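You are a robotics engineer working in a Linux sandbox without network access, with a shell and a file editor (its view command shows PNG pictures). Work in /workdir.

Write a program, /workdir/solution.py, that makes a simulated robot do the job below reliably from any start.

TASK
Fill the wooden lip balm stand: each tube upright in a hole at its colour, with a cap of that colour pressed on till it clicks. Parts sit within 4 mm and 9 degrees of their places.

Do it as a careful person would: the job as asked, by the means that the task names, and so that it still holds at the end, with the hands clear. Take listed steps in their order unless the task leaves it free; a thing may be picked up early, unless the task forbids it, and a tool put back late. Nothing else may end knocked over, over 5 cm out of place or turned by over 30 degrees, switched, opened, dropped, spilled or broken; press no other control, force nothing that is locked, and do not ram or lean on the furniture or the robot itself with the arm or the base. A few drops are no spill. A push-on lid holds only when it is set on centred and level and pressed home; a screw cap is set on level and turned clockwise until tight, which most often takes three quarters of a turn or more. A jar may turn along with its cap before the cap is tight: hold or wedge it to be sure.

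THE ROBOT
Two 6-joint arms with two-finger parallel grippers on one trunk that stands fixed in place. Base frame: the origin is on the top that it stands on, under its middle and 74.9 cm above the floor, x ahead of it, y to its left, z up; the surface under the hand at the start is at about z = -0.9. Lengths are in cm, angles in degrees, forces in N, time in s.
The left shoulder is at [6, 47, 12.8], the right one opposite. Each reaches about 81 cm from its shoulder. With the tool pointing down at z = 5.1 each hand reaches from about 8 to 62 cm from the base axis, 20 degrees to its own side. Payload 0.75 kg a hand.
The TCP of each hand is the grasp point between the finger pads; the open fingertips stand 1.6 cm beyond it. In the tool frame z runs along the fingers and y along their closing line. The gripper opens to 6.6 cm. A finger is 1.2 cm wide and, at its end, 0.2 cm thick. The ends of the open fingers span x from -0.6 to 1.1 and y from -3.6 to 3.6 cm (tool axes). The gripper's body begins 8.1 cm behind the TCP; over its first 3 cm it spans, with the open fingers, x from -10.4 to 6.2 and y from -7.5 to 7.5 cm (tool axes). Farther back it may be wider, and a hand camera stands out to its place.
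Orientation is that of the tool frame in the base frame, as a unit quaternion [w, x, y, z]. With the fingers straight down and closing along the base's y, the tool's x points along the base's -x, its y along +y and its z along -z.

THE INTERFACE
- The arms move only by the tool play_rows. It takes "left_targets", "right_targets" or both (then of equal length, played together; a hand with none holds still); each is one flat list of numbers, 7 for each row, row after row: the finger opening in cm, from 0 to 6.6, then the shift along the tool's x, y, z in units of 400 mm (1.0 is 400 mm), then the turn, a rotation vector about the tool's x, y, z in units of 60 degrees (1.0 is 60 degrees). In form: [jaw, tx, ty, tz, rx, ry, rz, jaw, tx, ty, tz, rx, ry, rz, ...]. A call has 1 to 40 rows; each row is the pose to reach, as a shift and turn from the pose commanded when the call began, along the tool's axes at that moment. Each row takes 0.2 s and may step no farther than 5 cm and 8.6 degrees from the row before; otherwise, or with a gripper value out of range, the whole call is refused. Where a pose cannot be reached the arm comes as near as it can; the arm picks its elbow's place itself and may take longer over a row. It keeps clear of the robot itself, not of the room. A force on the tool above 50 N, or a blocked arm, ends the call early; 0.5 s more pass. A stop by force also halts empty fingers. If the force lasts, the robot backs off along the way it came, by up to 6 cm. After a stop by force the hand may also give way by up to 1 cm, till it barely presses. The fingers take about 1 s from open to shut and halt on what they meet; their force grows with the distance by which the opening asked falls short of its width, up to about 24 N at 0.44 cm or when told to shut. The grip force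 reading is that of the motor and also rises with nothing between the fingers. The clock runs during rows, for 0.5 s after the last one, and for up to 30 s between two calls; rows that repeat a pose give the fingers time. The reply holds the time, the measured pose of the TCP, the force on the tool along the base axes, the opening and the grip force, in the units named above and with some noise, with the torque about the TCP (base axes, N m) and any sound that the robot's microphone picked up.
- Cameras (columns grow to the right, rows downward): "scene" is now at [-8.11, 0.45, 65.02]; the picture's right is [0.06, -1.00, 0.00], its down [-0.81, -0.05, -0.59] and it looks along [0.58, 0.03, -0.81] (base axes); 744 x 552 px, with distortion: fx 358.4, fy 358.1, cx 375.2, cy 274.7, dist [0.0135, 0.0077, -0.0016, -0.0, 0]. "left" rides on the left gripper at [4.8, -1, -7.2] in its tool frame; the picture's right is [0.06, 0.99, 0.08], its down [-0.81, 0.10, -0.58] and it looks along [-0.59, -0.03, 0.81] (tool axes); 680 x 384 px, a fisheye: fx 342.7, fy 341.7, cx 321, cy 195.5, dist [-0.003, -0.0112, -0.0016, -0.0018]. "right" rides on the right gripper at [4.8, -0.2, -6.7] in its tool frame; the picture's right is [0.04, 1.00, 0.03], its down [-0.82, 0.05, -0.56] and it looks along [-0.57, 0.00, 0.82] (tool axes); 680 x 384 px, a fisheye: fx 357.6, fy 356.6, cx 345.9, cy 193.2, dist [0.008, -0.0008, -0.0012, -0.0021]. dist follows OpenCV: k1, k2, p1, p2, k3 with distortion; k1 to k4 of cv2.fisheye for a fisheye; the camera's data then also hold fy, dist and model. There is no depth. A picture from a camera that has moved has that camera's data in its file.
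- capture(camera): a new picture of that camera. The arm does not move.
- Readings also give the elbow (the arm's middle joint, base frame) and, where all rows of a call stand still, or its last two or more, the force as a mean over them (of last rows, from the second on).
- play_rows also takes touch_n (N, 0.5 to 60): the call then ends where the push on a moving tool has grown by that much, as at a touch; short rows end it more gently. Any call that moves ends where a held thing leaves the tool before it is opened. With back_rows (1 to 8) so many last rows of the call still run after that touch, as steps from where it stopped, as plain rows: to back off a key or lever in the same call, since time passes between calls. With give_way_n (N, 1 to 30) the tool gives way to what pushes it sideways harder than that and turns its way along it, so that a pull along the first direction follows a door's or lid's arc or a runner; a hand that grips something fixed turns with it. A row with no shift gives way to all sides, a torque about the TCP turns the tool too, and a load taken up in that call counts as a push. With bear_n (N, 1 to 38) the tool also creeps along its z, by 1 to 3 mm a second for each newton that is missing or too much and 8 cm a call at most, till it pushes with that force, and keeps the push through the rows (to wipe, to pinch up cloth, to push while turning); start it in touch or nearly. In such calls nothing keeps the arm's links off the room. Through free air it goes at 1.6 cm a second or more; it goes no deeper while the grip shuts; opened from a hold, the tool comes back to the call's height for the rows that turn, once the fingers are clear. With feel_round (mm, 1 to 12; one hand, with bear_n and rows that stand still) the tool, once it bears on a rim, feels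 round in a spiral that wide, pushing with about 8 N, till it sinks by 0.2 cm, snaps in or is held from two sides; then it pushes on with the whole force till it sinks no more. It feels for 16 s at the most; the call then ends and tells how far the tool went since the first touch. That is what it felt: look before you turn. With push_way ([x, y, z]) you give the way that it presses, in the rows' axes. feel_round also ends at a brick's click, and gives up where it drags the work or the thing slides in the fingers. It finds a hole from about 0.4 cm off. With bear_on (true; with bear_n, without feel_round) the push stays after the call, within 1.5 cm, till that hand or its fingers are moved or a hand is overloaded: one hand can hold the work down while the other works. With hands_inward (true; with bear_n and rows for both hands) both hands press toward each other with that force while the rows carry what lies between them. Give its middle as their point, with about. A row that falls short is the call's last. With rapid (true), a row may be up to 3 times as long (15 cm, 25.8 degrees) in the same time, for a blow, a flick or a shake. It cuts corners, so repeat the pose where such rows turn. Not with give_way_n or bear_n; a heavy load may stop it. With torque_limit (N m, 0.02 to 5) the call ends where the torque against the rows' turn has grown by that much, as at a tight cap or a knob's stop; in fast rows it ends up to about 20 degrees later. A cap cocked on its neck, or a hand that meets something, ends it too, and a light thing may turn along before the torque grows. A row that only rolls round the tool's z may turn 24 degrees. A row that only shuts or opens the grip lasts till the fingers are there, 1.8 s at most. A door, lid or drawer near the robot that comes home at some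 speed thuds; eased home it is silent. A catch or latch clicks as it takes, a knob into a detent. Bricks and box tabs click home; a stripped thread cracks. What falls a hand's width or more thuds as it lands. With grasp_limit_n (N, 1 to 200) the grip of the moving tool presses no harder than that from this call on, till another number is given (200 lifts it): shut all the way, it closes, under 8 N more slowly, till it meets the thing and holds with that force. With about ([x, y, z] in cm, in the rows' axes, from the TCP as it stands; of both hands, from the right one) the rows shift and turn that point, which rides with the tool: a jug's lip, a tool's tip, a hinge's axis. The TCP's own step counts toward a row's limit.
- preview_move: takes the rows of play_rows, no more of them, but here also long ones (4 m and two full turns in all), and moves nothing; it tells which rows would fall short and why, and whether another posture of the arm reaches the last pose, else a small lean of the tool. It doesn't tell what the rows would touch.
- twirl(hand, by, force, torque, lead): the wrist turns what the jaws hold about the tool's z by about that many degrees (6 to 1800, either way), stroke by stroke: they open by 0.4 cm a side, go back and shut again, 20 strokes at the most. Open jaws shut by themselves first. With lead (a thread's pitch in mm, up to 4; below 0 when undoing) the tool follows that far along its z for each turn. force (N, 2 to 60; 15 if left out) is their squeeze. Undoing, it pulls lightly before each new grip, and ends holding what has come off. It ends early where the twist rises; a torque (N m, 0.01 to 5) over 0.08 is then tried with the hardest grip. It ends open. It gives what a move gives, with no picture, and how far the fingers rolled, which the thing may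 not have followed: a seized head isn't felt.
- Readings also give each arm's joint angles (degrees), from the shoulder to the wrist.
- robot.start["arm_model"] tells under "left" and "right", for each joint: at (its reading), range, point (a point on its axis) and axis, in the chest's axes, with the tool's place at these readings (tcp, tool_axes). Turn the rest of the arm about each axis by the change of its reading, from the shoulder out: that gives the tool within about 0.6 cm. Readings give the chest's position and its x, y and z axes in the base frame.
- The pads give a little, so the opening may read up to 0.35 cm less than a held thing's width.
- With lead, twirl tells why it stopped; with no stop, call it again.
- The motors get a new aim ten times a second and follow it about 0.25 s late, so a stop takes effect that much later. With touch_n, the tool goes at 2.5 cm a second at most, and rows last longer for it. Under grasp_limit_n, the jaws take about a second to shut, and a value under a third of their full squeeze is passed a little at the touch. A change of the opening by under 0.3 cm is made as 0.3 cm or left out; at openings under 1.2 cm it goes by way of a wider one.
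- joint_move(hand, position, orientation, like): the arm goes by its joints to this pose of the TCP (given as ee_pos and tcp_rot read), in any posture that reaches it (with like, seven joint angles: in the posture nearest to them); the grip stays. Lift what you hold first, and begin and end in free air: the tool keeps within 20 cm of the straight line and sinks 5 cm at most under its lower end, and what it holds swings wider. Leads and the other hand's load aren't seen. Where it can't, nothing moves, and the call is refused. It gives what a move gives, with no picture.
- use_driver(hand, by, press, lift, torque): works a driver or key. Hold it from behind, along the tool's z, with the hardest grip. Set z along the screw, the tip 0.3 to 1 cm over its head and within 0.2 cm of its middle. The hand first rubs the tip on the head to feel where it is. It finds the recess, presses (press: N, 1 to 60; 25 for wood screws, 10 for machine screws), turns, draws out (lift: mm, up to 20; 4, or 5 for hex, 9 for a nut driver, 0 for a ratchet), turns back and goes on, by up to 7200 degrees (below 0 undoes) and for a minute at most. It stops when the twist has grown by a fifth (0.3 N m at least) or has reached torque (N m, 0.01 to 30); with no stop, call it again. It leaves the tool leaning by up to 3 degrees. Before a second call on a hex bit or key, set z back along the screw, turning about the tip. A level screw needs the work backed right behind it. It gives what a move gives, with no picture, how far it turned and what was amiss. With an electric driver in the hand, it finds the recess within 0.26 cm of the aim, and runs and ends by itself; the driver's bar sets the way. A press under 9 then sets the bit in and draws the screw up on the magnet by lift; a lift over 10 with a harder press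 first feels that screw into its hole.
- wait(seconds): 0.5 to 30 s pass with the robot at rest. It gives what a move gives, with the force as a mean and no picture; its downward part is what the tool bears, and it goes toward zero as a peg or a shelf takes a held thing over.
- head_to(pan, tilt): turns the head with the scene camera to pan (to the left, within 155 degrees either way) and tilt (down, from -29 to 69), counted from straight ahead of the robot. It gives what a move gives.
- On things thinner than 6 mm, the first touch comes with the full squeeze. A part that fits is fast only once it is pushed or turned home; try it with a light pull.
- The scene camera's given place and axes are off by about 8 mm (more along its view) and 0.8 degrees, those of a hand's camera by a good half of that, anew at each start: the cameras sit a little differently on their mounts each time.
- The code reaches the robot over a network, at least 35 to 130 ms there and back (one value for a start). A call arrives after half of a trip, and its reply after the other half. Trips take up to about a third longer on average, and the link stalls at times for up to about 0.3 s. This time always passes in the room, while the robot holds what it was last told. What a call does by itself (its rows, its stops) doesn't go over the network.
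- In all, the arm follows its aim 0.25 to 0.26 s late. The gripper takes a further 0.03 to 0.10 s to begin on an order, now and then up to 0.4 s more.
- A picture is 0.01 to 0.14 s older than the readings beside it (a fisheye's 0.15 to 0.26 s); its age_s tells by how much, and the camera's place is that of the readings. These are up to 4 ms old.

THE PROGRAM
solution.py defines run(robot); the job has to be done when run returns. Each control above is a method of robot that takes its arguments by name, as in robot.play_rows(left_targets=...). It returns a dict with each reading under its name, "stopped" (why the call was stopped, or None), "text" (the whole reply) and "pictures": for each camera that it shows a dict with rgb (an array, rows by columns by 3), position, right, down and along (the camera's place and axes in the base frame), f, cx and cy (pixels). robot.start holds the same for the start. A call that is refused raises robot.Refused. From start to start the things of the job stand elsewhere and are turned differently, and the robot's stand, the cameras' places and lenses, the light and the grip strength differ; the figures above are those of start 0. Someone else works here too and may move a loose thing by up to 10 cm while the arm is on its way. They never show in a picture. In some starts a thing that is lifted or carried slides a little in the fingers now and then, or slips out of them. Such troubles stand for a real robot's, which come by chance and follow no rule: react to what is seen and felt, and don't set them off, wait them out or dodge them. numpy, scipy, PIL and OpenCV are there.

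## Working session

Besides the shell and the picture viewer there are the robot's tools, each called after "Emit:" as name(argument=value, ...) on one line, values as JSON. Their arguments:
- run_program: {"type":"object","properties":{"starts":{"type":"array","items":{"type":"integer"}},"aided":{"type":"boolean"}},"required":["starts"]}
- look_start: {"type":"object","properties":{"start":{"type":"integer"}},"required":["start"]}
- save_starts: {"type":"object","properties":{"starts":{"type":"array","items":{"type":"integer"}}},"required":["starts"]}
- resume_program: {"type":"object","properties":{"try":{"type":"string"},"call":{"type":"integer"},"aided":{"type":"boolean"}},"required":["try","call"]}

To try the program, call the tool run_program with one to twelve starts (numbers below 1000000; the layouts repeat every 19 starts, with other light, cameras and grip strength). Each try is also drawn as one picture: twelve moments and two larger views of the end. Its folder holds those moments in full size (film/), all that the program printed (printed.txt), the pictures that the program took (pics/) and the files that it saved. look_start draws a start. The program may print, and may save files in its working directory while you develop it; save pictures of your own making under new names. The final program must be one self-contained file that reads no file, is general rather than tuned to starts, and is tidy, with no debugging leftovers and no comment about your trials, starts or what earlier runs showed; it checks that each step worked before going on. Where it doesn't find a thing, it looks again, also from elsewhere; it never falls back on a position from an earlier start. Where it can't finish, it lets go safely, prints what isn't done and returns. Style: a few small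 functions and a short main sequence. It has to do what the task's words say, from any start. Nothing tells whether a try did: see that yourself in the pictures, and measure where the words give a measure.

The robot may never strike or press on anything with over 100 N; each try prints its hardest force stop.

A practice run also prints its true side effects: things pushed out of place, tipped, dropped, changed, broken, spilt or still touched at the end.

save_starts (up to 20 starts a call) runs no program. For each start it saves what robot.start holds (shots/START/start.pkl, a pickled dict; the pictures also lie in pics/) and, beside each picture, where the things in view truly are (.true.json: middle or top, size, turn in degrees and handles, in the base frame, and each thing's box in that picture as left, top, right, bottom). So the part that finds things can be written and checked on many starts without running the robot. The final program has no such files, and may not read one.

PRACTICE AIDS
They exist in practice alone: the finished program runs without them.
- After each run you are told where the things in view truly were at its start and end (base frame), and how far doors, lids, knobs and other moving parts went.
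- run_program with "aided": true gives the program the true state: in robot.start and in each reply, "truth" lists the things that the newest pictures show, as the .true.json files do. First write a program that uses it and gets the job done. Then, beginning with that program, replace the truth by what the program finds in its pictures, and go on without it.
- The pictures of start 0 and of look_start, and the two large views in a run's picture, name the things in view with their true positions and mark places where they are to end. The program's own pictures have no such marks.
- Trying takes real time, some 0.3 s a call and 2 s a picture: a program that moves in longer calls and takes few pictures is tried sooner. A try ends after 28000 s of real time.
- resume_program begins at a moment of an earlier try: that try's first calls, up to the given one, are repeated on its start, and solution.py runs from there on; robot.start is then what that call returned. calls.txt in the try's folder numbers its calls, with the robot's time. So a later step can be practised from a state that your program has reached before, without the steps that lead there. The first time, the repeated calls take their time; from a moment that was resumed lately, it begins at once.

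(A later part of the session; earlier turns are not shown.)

View /workdir/v/a.png

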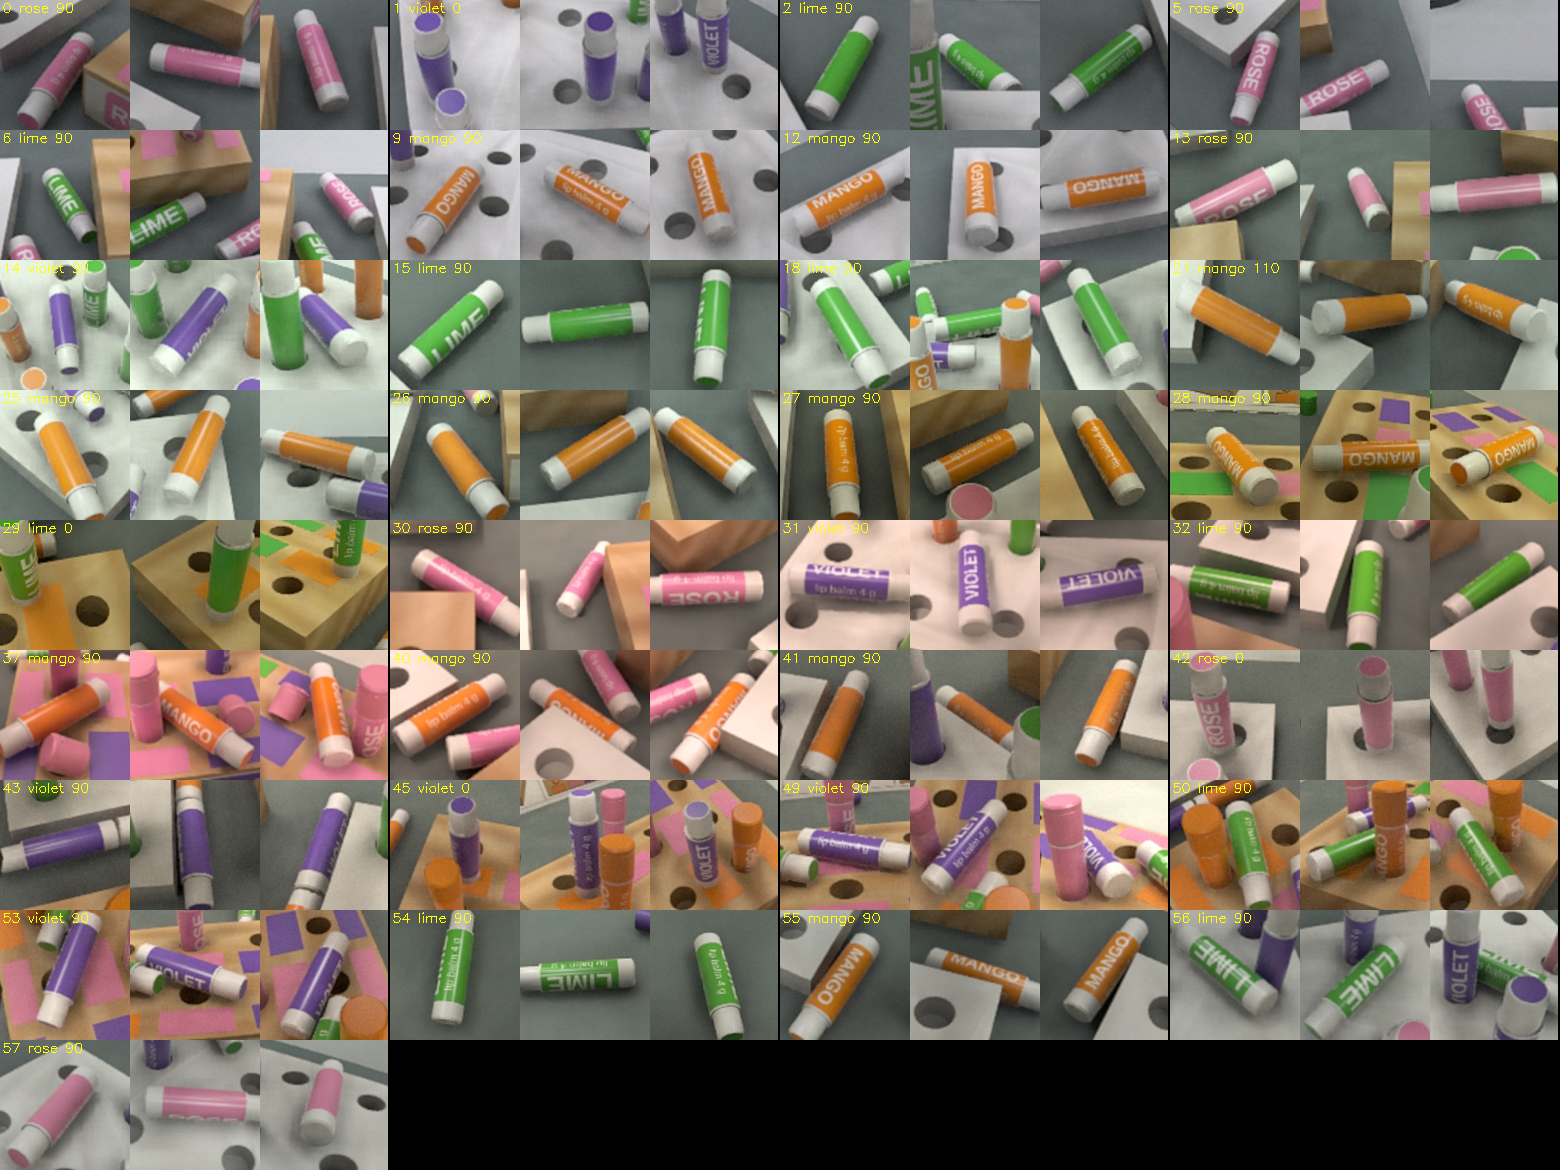

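View /workdir/v/b.png

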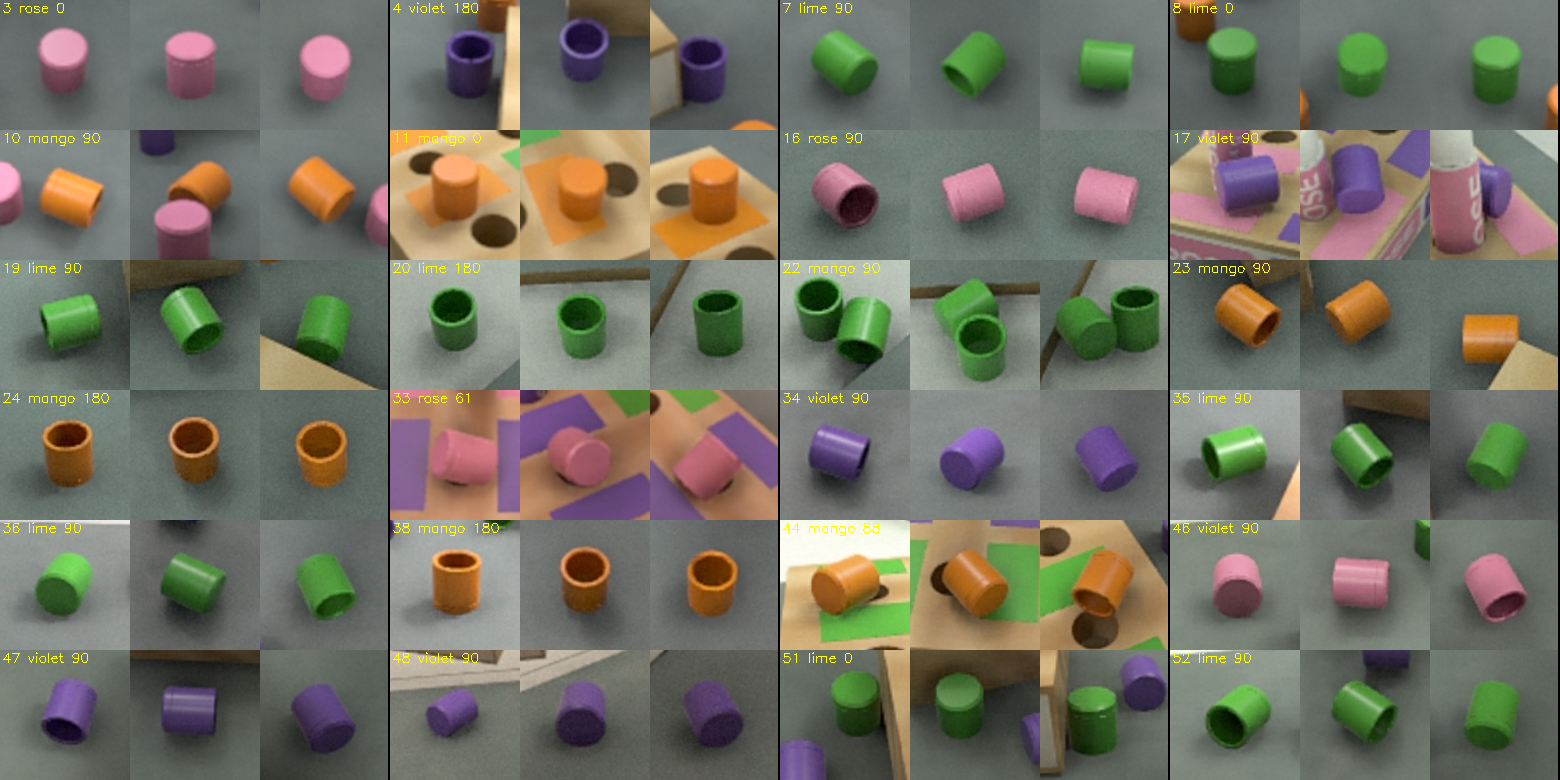

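```bash
cd /workdir && ls -la . src dev && wc -l src/*.py && cat src/a_geometry.py src/b_view.py src/c_stand.py
```

```text
.:
total 92
drwxr-xr-x  9 agent agent  4096 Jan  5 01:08 .
drwxr-xr-x 22 root  root   4096 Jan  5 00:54 ..
drwxr-xr-x  4 agent agent  4096 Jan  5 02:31 dev
drwxr-xr-x  2 agent agent  4096 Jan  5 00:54 pics
drwxr-xr-x 25 agent agent  4096 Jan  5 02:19 runs
drwxr-xr-x 10 agent agent  4096 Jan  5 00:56 shots
-rw-r--r--  1 agent agent 52793 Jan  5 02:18 solution.py
drwxr-xr-x  2 agent agent  4096 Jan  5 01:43 src
drwxr-xr-x  3 agent agent  4096 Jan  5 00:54 start0
drwxr-xr-x  2 agent agent  4096 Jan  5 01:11 v

dev:
total 228
drwxr-xr-x 4 agent agent 4096 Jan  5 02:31 .
drwxr-xr-x 9 agent agent 4096 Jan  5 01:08 ..
-rw-r--r-- 1 agent agent  551 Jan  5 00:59 b1.py
-rw-r--r-- 1 agent agent 4259 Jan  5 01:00 b2.py
-rw-r--r-- 1 agent agent 1224 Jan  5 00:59 col.py
-rw-r--r-- 1 agent agent 4696 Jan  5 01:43 core.py
-rw-r--r-- 1 agent agent 1198 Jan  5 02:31 data.py
-rw-r--r-- 1 agent agent 1645 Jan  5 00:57 e1.py
-rw-r--r-- 1 agent agent 1467 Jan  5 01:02 e2.py
-rw-r--r-- 1 agent agent 1116 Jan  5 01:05 e3.py
-rw-r--r-- 1 agent agent  757 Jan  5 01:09 e4.py
-rw-r--r-- 1 agent agent 2289 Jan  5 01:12 e5.py
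-rw-r--r-- 1 agent agent 1086 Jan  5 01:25 e6.py
-rw-r--r-- 1 agent agent 4272 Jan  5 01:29 e7.py
-rw-r--r-- 1 agent agent 1203 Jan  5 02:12 e8.py
-rw-r--r-- 1 agent agent 3228 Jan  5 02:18 e9.py
-rw-r--r-- 1 agent agent  231 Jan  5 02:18 ed.py
-rw-r--r-- 1 agent agent  944 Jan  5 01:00 f1.py
-rw-r--r-- 1 agent agent 2641 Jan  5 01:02 f2.py
-rw-r--r-- 1 agent agent 1904 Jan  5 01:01 f3.py
-rw-r--r-- 1 agent agent 2192 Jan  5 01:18 g1.py
-rw-r--r-- 1 agent agent 1750 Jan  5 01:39 g2.py
-rw-r--r-- 1 agent agent 1471 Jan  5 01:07 k1.py
-rw-r--r-- 1 agent agent  857 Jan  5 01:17 k2.py
-rw-r--r-- 1 agent agent 1771 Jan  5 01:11 lib0.py
-rw-r--r-- 1 agent agent  766 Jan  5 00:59 mont.py
-rw-r--r-- 1 agent agent  623 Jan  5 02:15 pic.py
-rw-r--r-- 1 agent agent  414 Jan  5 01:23 q1.py
-rw-r--r-- 1 agent agent  819 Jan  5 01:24 q2.py
-rw-r--r-- 1 agent agent  506 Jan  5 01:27 q3.py
-rw-r--r-- 1 agent agent  914 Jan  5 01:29 rec.py
drwxr-xr-x 2 agent agent 4096 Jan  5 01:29 src_v1
drwxr-xr-x 2 agent agent 4096 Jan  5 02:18 src_v2
-rw-r--r-- 1 agent agent 1016 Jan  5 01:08 t1.py
-rw-r--r-- 1 agent agent  377 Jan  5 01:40 t10.py
-rw-r--r-- 1 agent agent  678 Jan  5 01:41 t11.py
-rw-r--r-- 1 agent agent 1405 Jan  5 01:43 t12.py
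-rw-r--r-- 1 agent agent  128 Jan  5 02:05 t13.py
-rw-r--r-- 1 agent agent  891 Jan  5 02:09 t14.py
-rw-r--r-- 1 agent agent 1062 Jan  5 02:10 t15.py
-rw-r--r-- 1 agent agent  303 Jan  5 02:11 t16.py
-rw-r--r-- 1 agent agent  909 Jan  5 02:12 t17.py
-rw-r--r-- 1 agent agent  836 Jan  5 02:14 t18.py
-rw-r--r-- 1 agent agent  402 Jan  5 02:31 t19.py
-rw-r--r-- 1 agent agent 2046 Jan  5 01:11 t2.py
-rw-r--r-- 1 agent agent 1468 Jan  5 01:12 t3.py
-rw-r--r-- 1 agent agent 1919 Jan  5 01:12 t4.py
-rw-r--r-- 1 agent agent  452 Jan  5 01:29 t5.py
-rw-r--r-- 1 agent agent 1011 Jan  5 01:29 t6.py
-rw-r--r-- 1 agent agent  318 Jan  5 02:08 t7.py
-rw-r--r-- 1 agent agent  551 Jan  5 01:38 t8.py
-rw-r--r-- 1 agent agent 1059 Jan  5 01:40 t9.py
-rw-r--r-- 1 agent agent 2131 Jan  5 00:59 vis0.py
-rw-r--r-- 1 agent agent  393 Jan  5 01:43 wrap.py

src:
total 72
drwxr-xr-x 2 agent agent  4096 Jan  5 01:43 .
drwxr-xr-x 9 agent agent  4096 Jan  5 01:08 ..
-rw-r--r-- 1 agent agent  3098 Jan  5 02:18 a_geometry.py
-rw-r--r-- 1 agent agent  7737 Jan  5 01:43 b_view.py
-rw-r--r-- 1 agent agent  4167 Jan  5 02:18 c_stand.py
-rw-r--r-- 1 agent agent 11734 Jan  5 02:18 d_hand.py
-rw-r--r-- 1 agent agent  4115 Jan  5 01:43 e_parts.py
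-rw-r--r-- 1 agent agent  3956 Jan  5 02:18 f_find.py
-rw-r--r-- 1 agent agent  4177 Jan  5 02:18 g_plan.py
-rw-r--r-- 1 agent agent  9274 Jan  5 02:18 h_job.py
   99 src/a_geometry.py
  146 src/b_view.py
   90 src/c_stand.py
  227 src/d_hand.py
   84 src/e_parts.py
   75 src/f_find.py
   81 src/g_plan.py
  195 src/h_job.py
  997 total
"""Fill the lip balm stand: the left hand sets the tubes, the right hand presses the caps on.

Lengths are in cm and angles in degrees. Poses are 4 x 4 matrices in the base frame.
"""
import re
import time
from collections import namedtuple

import cv2
import numpy as np
from scipy import ndimage
from scipy.spatial.distance import cdist
from scipy.spatial.transform import Rotation

UP = np.array([0.0, 0.0, 1.0])

# Hues as directions in the plane of log(red / green) and log(blue / green).
HUES = {"rose": 22, "violet": 70, "lime": -133, "mango": -60}

# The kit's proportions. Its actual size is measured on the stand.
PITCH, STAND_HEIGHT, HOLE_RADIUS = 4.6, 3.2, 0.82
LABEL_HALF_WIDTH, LABEL_SPANS = 1.82, ((-5.05, -3.51), (-1.01, 1.115))
LENGTH, RADIUS = {"tube": 6.27, "cap": 1.8, "hole": 2.04}, {"tube": 0.755, "cap": 0.83}
NECK_LENGTH, NECK_RADIUS, BALM_RADIUS, WRAP_SPAN, CAP_BEVEL = 1.3, 0.66, 0.534, (1.475, 5.47), 0.05
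HOLES = np.array([[(row - 0.5) * PITCH, (1.5 - column) * PITCH, 0] for column in range(4) for row in range(2)])
# The stand, the tray, the work board, the table and the leaflet in the stand's frame, each by two opposite corners.
BLOCKS = np.array([[[-5.2, -10.3, -3.2], [4.8, 10.3, 0]], [[-5.6, 15.1, -3.2], [4.8, 34.5, -1.65]],
                   [[-11.2, -40, -4.1], [21.2, 40, -3.2]], [[-60, -60, -9], [60, 60, -4.1]], [[21.5, -18, -4.1], [30, 18, 22]]])
# How far a part goes into or over its seat.
OVERLAP = {"tube": 2.04, "cap": 1.28}

# The middle of the fingertips in the tool frame.
TIP = np.array([0.25, 0.0, 1.6])


# ---------------------------------------------------------------- geometry

def unit(v):
    return v / (np.linalg.norm(v, axis=-1, keepdims=True) + 1e-12)


def turn(vector):
    return Rotation.from_rotvec(vector, degrees=True).as_matrix()


def norm(v):
    return np.linalg.norm(v, axis=-1)


def frame(axes, origin):
    pose = np.eye(4)
    pose[:3, :3], pose[:3, 3] = axes, origin
    return pose


def apply(pose, points):
    return np.asarray(points) @ pose[:3, :3].T + pose[:3, 3]


def local(pose, points):
    return (np.asarray(points) - pose[:3, 3]) @ pose[:3, :3]


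def nudge(pose, step):
    """The pose shifted by step[:3] and turned about its origin by step[3:]."""
    return frame(turn(step[3:]) @ pose[:3, :3], pose[:3, 3] + step[:3])


def gap(start, goal):
    """The step that nudges start onto goal."""
    spin = Rotation.from_matrix(goal[:3, :3] @ start[:3, :3].T).as_rotvec(degrees=True)
    return np.r_[goal[:3, 3] - start[:3, 3], spin]


def shifted(pose, shift):
    return frame(pose[:3, :3], pose[:3, 3] + shift)


def tool_axes(heading, lean):
    """Fingers that point down, leaning toward the heading, and close on a level line."""
    return turn(heading * UP) @ turn([0, 180 - lean, 0])


def heading_of(v):
    return np.degrees(np.arctan2(v[1], v[0]))


def grid(xs, ys, zs):
    return np.stack(np.meshgrid(xs, ys, zs, indexing="ij"), axis=-1).squeeze().astype(float)


def cloud(xs, ys, zs):
    return grid(xs, ys, zs).reshape(-1, 3)


def wrap(angle):
    return (angle + 180) % 360 - 180


# ---------------------------------------------------------------- pictures

# Points on a thing's edges, each edge's direction, and what lies inside and outside of it.
# Seen from the camera, an edge runs anticlockwise round its inside.
Outline = namedtuple("Outline", "points along inside outside")


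def edge(points, along, inside, outside):
    count = len(points)
    return Outline(points, np.broadcast_to(along, (count, 3)), np.full(count, inside), np.full(count, outside))


def line(start, end, count, inside, outside):
    start, end = np.asarray(start, float), np.asarray(end, float)
    shares = np.linspace(0, 1, count + 2)[1:-1, None]
    return edge(start + shares * (end - start), unit(end - start), inside, outside)


def arc(centre, axis, first, radius, angles, inside, outside):
    angles = np.radians(angles)[:, None]
    spokes = np.cos(angles) * first + np.sin(angles) * np.cross(axis, first)
    return edge(centre + radius * spokes, np.cross(axis, spokes), inside, outside)


def join(outlines):
    return Outline(*map(np.concatenate, zip(*outlines)))


def placed(pose, outline):
    return outline._replace(points=apply(pose, outline.points), along=outline.along @ pose[:3, :3].T)


def white_of(rgb):
    """The colour that white has in a camera: that of its bright, nearly grey pixels."""
    pixels = cv2.blur(rgb.astype(np.float32), (3, 3)).reshape(-1, 3) + 4
    tint = np.linalg.norm(np.log(pixels[:, ::2] / pixels[:, 1:2]), axis=1)
    grey = pixels[(tint < 0.27) & (pixels.max(1) < 255)]
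    white = np.median(grey[grey.mean(1) > np.percentile(grey.mean(1), 80)], axis=0)
    return white / white.mean()


class View:
    """A picture with its lens, its camera's pose and its colours."""

    def __init__(self, picture, white):
        self.rgb = picture["rgb"].astype(np.float32)
        axes = np.column_stack([picture["right"], picture["down"], picture["along"]])
        self.pose = frame(Rotation.from_matrix(axes).as_matrix(), picture["position"])
        self.focus, self.centre = [picture["f"], picture["fy"]], [picture["cx"], picture["cy"]]
        self.dist, self.fisheye = np.array(picture["dist"], float), picture["model"] == "fisheye"
        smooth = (cv2.GaussianBlur(self.rgb, (0, 0), 0.8) + 4) / white
        red, blue = np.log(smooth[..., 0] / smooth[..., 1]), np.log(smooth[..., 2] / smooth[..., 1])
        hue, chroma, value = np.degrees(np.arctan2(blue, red)), np.hypot(red, blue), smooth.max(2)
        lit, light = value > 45, np.log(value)
        self.masks = {"any": value > 5, "lit": lit, "finger": value < 80, "white": lit & (chroma < 0.4), "grey": chroma < 0.4,
                      "wood": lit & (chroma > 0.13) & (abs(hue - HUES["mango"]) < 30), "hole": abs(hue - HUES["mango"]) < 45}
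        self.strengths = {"hole": -0.4 * light, "finger": -0.6 * light}
        for name, at in HUES.items():
            self.masks[name + " part"] = (value > 18) & (chroma > 0.22) & (abs(wrap(hue - at)) < 34)
            self.masks[name] = lit & (chroma > 0.24) & (abs(wrap(hue - at)) < 24)
            self.strengths[name] = chroma * np.cos(np.radians(hue - at))
        self.tones = np.dstack([red, blue, 0.7 * light])
        self.masks = {name: mask.astype(np.float32) for name, mask in self.masks.items()}
        self.hidden = np.zeros(value.shape, np.float32)

    def project(self, points, pose=None):
        seen = local(self.pose if pose is None else pose, points)
        off_axis = np.hypot(seen[..., 0], seen[..., 1]) + 1e-9
        angle = np.minimum(np.arctan2(off_axis, seen[..., 2]), 1.3)
        bent, terms = (angle, self.dist) if self.fisheye else (np.tan(angle), self.dist[:2])
        bent = bent * np.polyval([*terms[::-1], 1], bent ** 2)
        return seen[..., :2] * (bent / off_axis)[..., None] * self.focus + self.centre

    @staticmethod
    def sample(image, pixels):
        pixels = np.asarray(pixels, np.float32)
        grid = pixels if pixels.ndim == 3 else pixels[None]
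        values = cv2.remap(np.asarray(image, np.float32), grid, None, cv2.INTER_LINEAR)
        return values if pixels.ndim == 3 else values[0]

    def cover(self, corners):
        """The pixels that a convex body covers."""
        hull = cv2.convexHull(self.project(corners).round().astype(np.int32))
        return cv2.fillConvexPoly(np.zeros_like(self.hidden), hull, 1)

    def hide(self, bodies):
        self.hidden = self.hidden + sum(map(self.cover, bodies))
        return self

    def normals(self, outline, pose):
        along = self.project(outline.points + 0.01 * outline.along, pose) - self.project(outline.points, pose)
        return unit(along[:, ::-1] * [-1, 1])

    def find_edges(self, outline, pose, reach):
        """The picture's edges within reach pixels of an outline: places, normals and which were found."""
        pixels, normals = self.project(outline.points, pose), self.normals(outline, pose)
        steps = np.arange(-reach - 3, reach + 3.1, 0.5)
        probes = pixels[:, None] + steps[:, None] * normals[:, None]
        score = np.ones((len(pixels), len(steps) - 12))
        for name in set(outline.inside):
            own = outline.inside == name
            tones = self.sample(self.strengths.get(name, self.tones), probes[own])
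            drop = tones[:, 3:-9] - tones[:, 9:-3]
            score[own] *= drop if name in self.strengths else np.linalg.norm(drop, axis=2)
            score[own] *= self.sample(self.masks[name], probes[own])[:, :-12]
        for name in set(outline.outside):
            own = outline.outside == name
            score[own] *= self.sample(self.masks[name], probes[own])[:, 11:-1]
        best = (score * (1 - 0.5 * (steps[6:-6] / reach) ** 2)).argmax(1)
        each = np.arange(len(pixels))
        found = (score[each, best] > 0.12) & (best > 0) & (best < score.shape[1] - 1)
        colours = self.sample(self.rgb, probes)[each[:, None], best[:, None] + np.arange(1, 12)]
        rise = np.einsum("nkc,nc->nk", np.diff(colours, axis=1), colours[:, -1] - colours[:, 0]).clip(1e-3) ** 2
        offset = steps[best + 6] + rise @ (np.arange(10) - 4.5) / 2 / rise.sum(1)
        places = pixels + offset[:, None] * normals
        return places, normals, found & (self.sample(self.hidden, places + normals) == 0)


Fit = namedtuple("Fit", "values covariance matched")


def fit_edges(views, model, prior, covariance, reaches, start=None):
    """Lay model(view, values) = (outline, camera pose) onto the edges in the views, narrowing the search."""
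    firmness, values = np.linalg.inv(covariance), np.array(prior if start is None else start, float)
    for reach in reaches:
        targets, normals, found = map(np.concatenate, zip(*[view.find_edges(*model(view, values), reach) for view in views]))

        def misses(trial):
            shapes = [model(view, trial) for view in views]
            pixels = np.vstack([view.project(outline.points, pose) for view, (outline, pose) in zip(views, shapes)])
            return ((pixels - targets) * normals).sum(1)

        miss, step = misses(values), np.zeros(len(values))
        slopes = np.column_stack([(misses(values + small) - miss) / 1e-5 for small in 1e-5 * np.eye(len(values))])
        for scale in np.geomspace(reach, 0.6 + reach / 6, 8):
            trusted = slopes.T * found / (1 + ((miss + slopes @ step) / scale) ** 2) ** 2 / (1 + reach / 5) ** 2
            information = trusted @ slopes + firmness
            step = -np.linalg.solve(information, trusted @ miss + firmness @ (values - prior))
        values = values + step
    return Fit(values, np.linalg.inv(information), (found & (abs(misses(values)) < 1.2)).reshape(len(views), -1))


def spread(*deviations):
    return np.diag(np.square(np.hstack(deviations)))


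# ---------------------------------------------------------------- the stand

def stand_pose(place):
    """The pose, with its scale, of a stand at place = (x, y, height of its top, turn, size)."""
    return frame(turn(place[3] * UP) * place[4], place[:3])


def label_corners(hole):
    (near, far), middle = LABEL_SPANS[hole % 2], HOLES[hole, 1]
    return np.array([[x, middle + side * LABEL_HALF_WIDTH, 0] for x, side in ((near, -1), (far, -1), (far, 1), (near, 1))])


def stand_outline(colours):
    edges = []
    for hole, colour in enumerate(colours):
        corners = label_corners(hole)
        edges += [line(corners[k - 1], corners[k], 5 if k % 2 else 9, colour, "wood") for k in range(4)]
        edges.append(arc(HOLES[hole], UP, [1, 0, 0], HOLE_RADIUS, np.arange(0, 360, 20), "hole", "wood"))
    return join(edges)


def search_stand(view, height):
    """The rough place of the stand in a picture, by its pattern of wood, labels and holes."""
    area, patch = grid(np.arange(8, 56, 0.25), np.arange(-32, 32, 0.25), 0), grid(*[np.arange(-12, 12.1, 0.25)] * 2, 0)
    labels = view.masks["rose"] + view.masks["violet"] + view.masks["lime"]
    plan = view.sample(np.dstack([view.masks["wood"], labels]), view.project(area + height * UP))
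    trials = []
    for heading in range(-45, 46, 3):
        x, y = np.moveaxis(patch @ turn(heading * UP), 2, 0)[:2]
        body = (abs(x + 0.2) < 5) & (abs(y) < 10.2)
        label = (abs(y) < 2 * PITCH) & (abs(y % PITCH - PITCH / 2) < LABEL_HALF_WIDTH)
        label &= np.any([(near < x) & (x < far) for near, far in LABEL_SPANS], axis=0)
        rim = (abs(x + 0.2) < 6.5) & (abs(y) < 13) & (x > -5) & ~body
        pattern = np.dstack([(body & ~label) * 1.0 - rim, 3.0 * label - body - rim]).astype(np.float32)
        score = cv2.matchTemplate(plan, pattern, cv2.TM_CCORR)
        corner = area[np.unravel_index(score.argmax(), score.shape)]
        trials.append((score.max(), corner[0] + 12, corner[1] + 12, height, heading, 1))
    return np.array(max(trials)[1:])


def read_labels(view, place):
    """The colour of each hole."""
    inner = np.array([0.5 * label_corners(hole) + 0.5 * label_corners(hole).mean(0) for hole in range(8)])
    pixels = view.project(apply(stand_pose(place), inner))
    votes = [view.sample(view.masks[name] * view.strengths[name], pixels).mean(1) for name in HUES]
    return [list(HUES)[best] for best in np.argmax(votes, axis=0)]


class Stand:
    """The stand's place, the colours of its holes, and the parts that have been set into it."""

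    def __init__(self, view):
        rough = search_stand(view, STAND_HEIGHT + 0.3)
        self.colours = read_labels(view, rough)
        self.outline = stand_outline(self.colours)
        fit = fit_edges([view], lambda _, place: (placed(stand_pose(place), self.outline), view.pose),
                        rough, spread(1, 1, 0.01, 3, 0.04), (5, 3, 2))
        self.place, self.seen = fit.values, fit.matched.mean()
        self.parts = {}

    @property
    def size(self):
        return self.place[4]

    def point(self, points):
        return apply(stand_pose(self.place), points)

    def within(self, points):
        return apply(np.linalg.inv(stand_pose(self.place)), points)

    def corners(self, block):
        return self.point(cloud(*block.T))

    def ground(self, points):
        """The height of the surface under each point."""
        points = self.within(points)[..., None, :2]
        inside = ((BLOCKS[:, 0, :2] < points) & (points < BLOCKS[:, 1, :2])).all(-1)
        return self.place[2] + self.size * np.where(inside, BLOCKS[:, 1, 2], -9).max(-1)

    def distances(self, points):
        """How far each point is from each block."""
        beyond = abs(self.within(points)[..., None, :] - BLOCKS.mean(1)) - np.ptp(BLOCKS, axis=1) / 2
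        return norm(beyond.clip(0)) + beyond.max(-1).clip(None, 0)

    def screens(self, eye, point):
        """The corners of the blocks that may hide a point from an eye."""
        ends = self.within([eye, point])
        return [self.corners(block) for block in BLOCKS[:2] if (ends.max(0) > block[0]).all() and (ends.min(0) < block[1]).all()]
```

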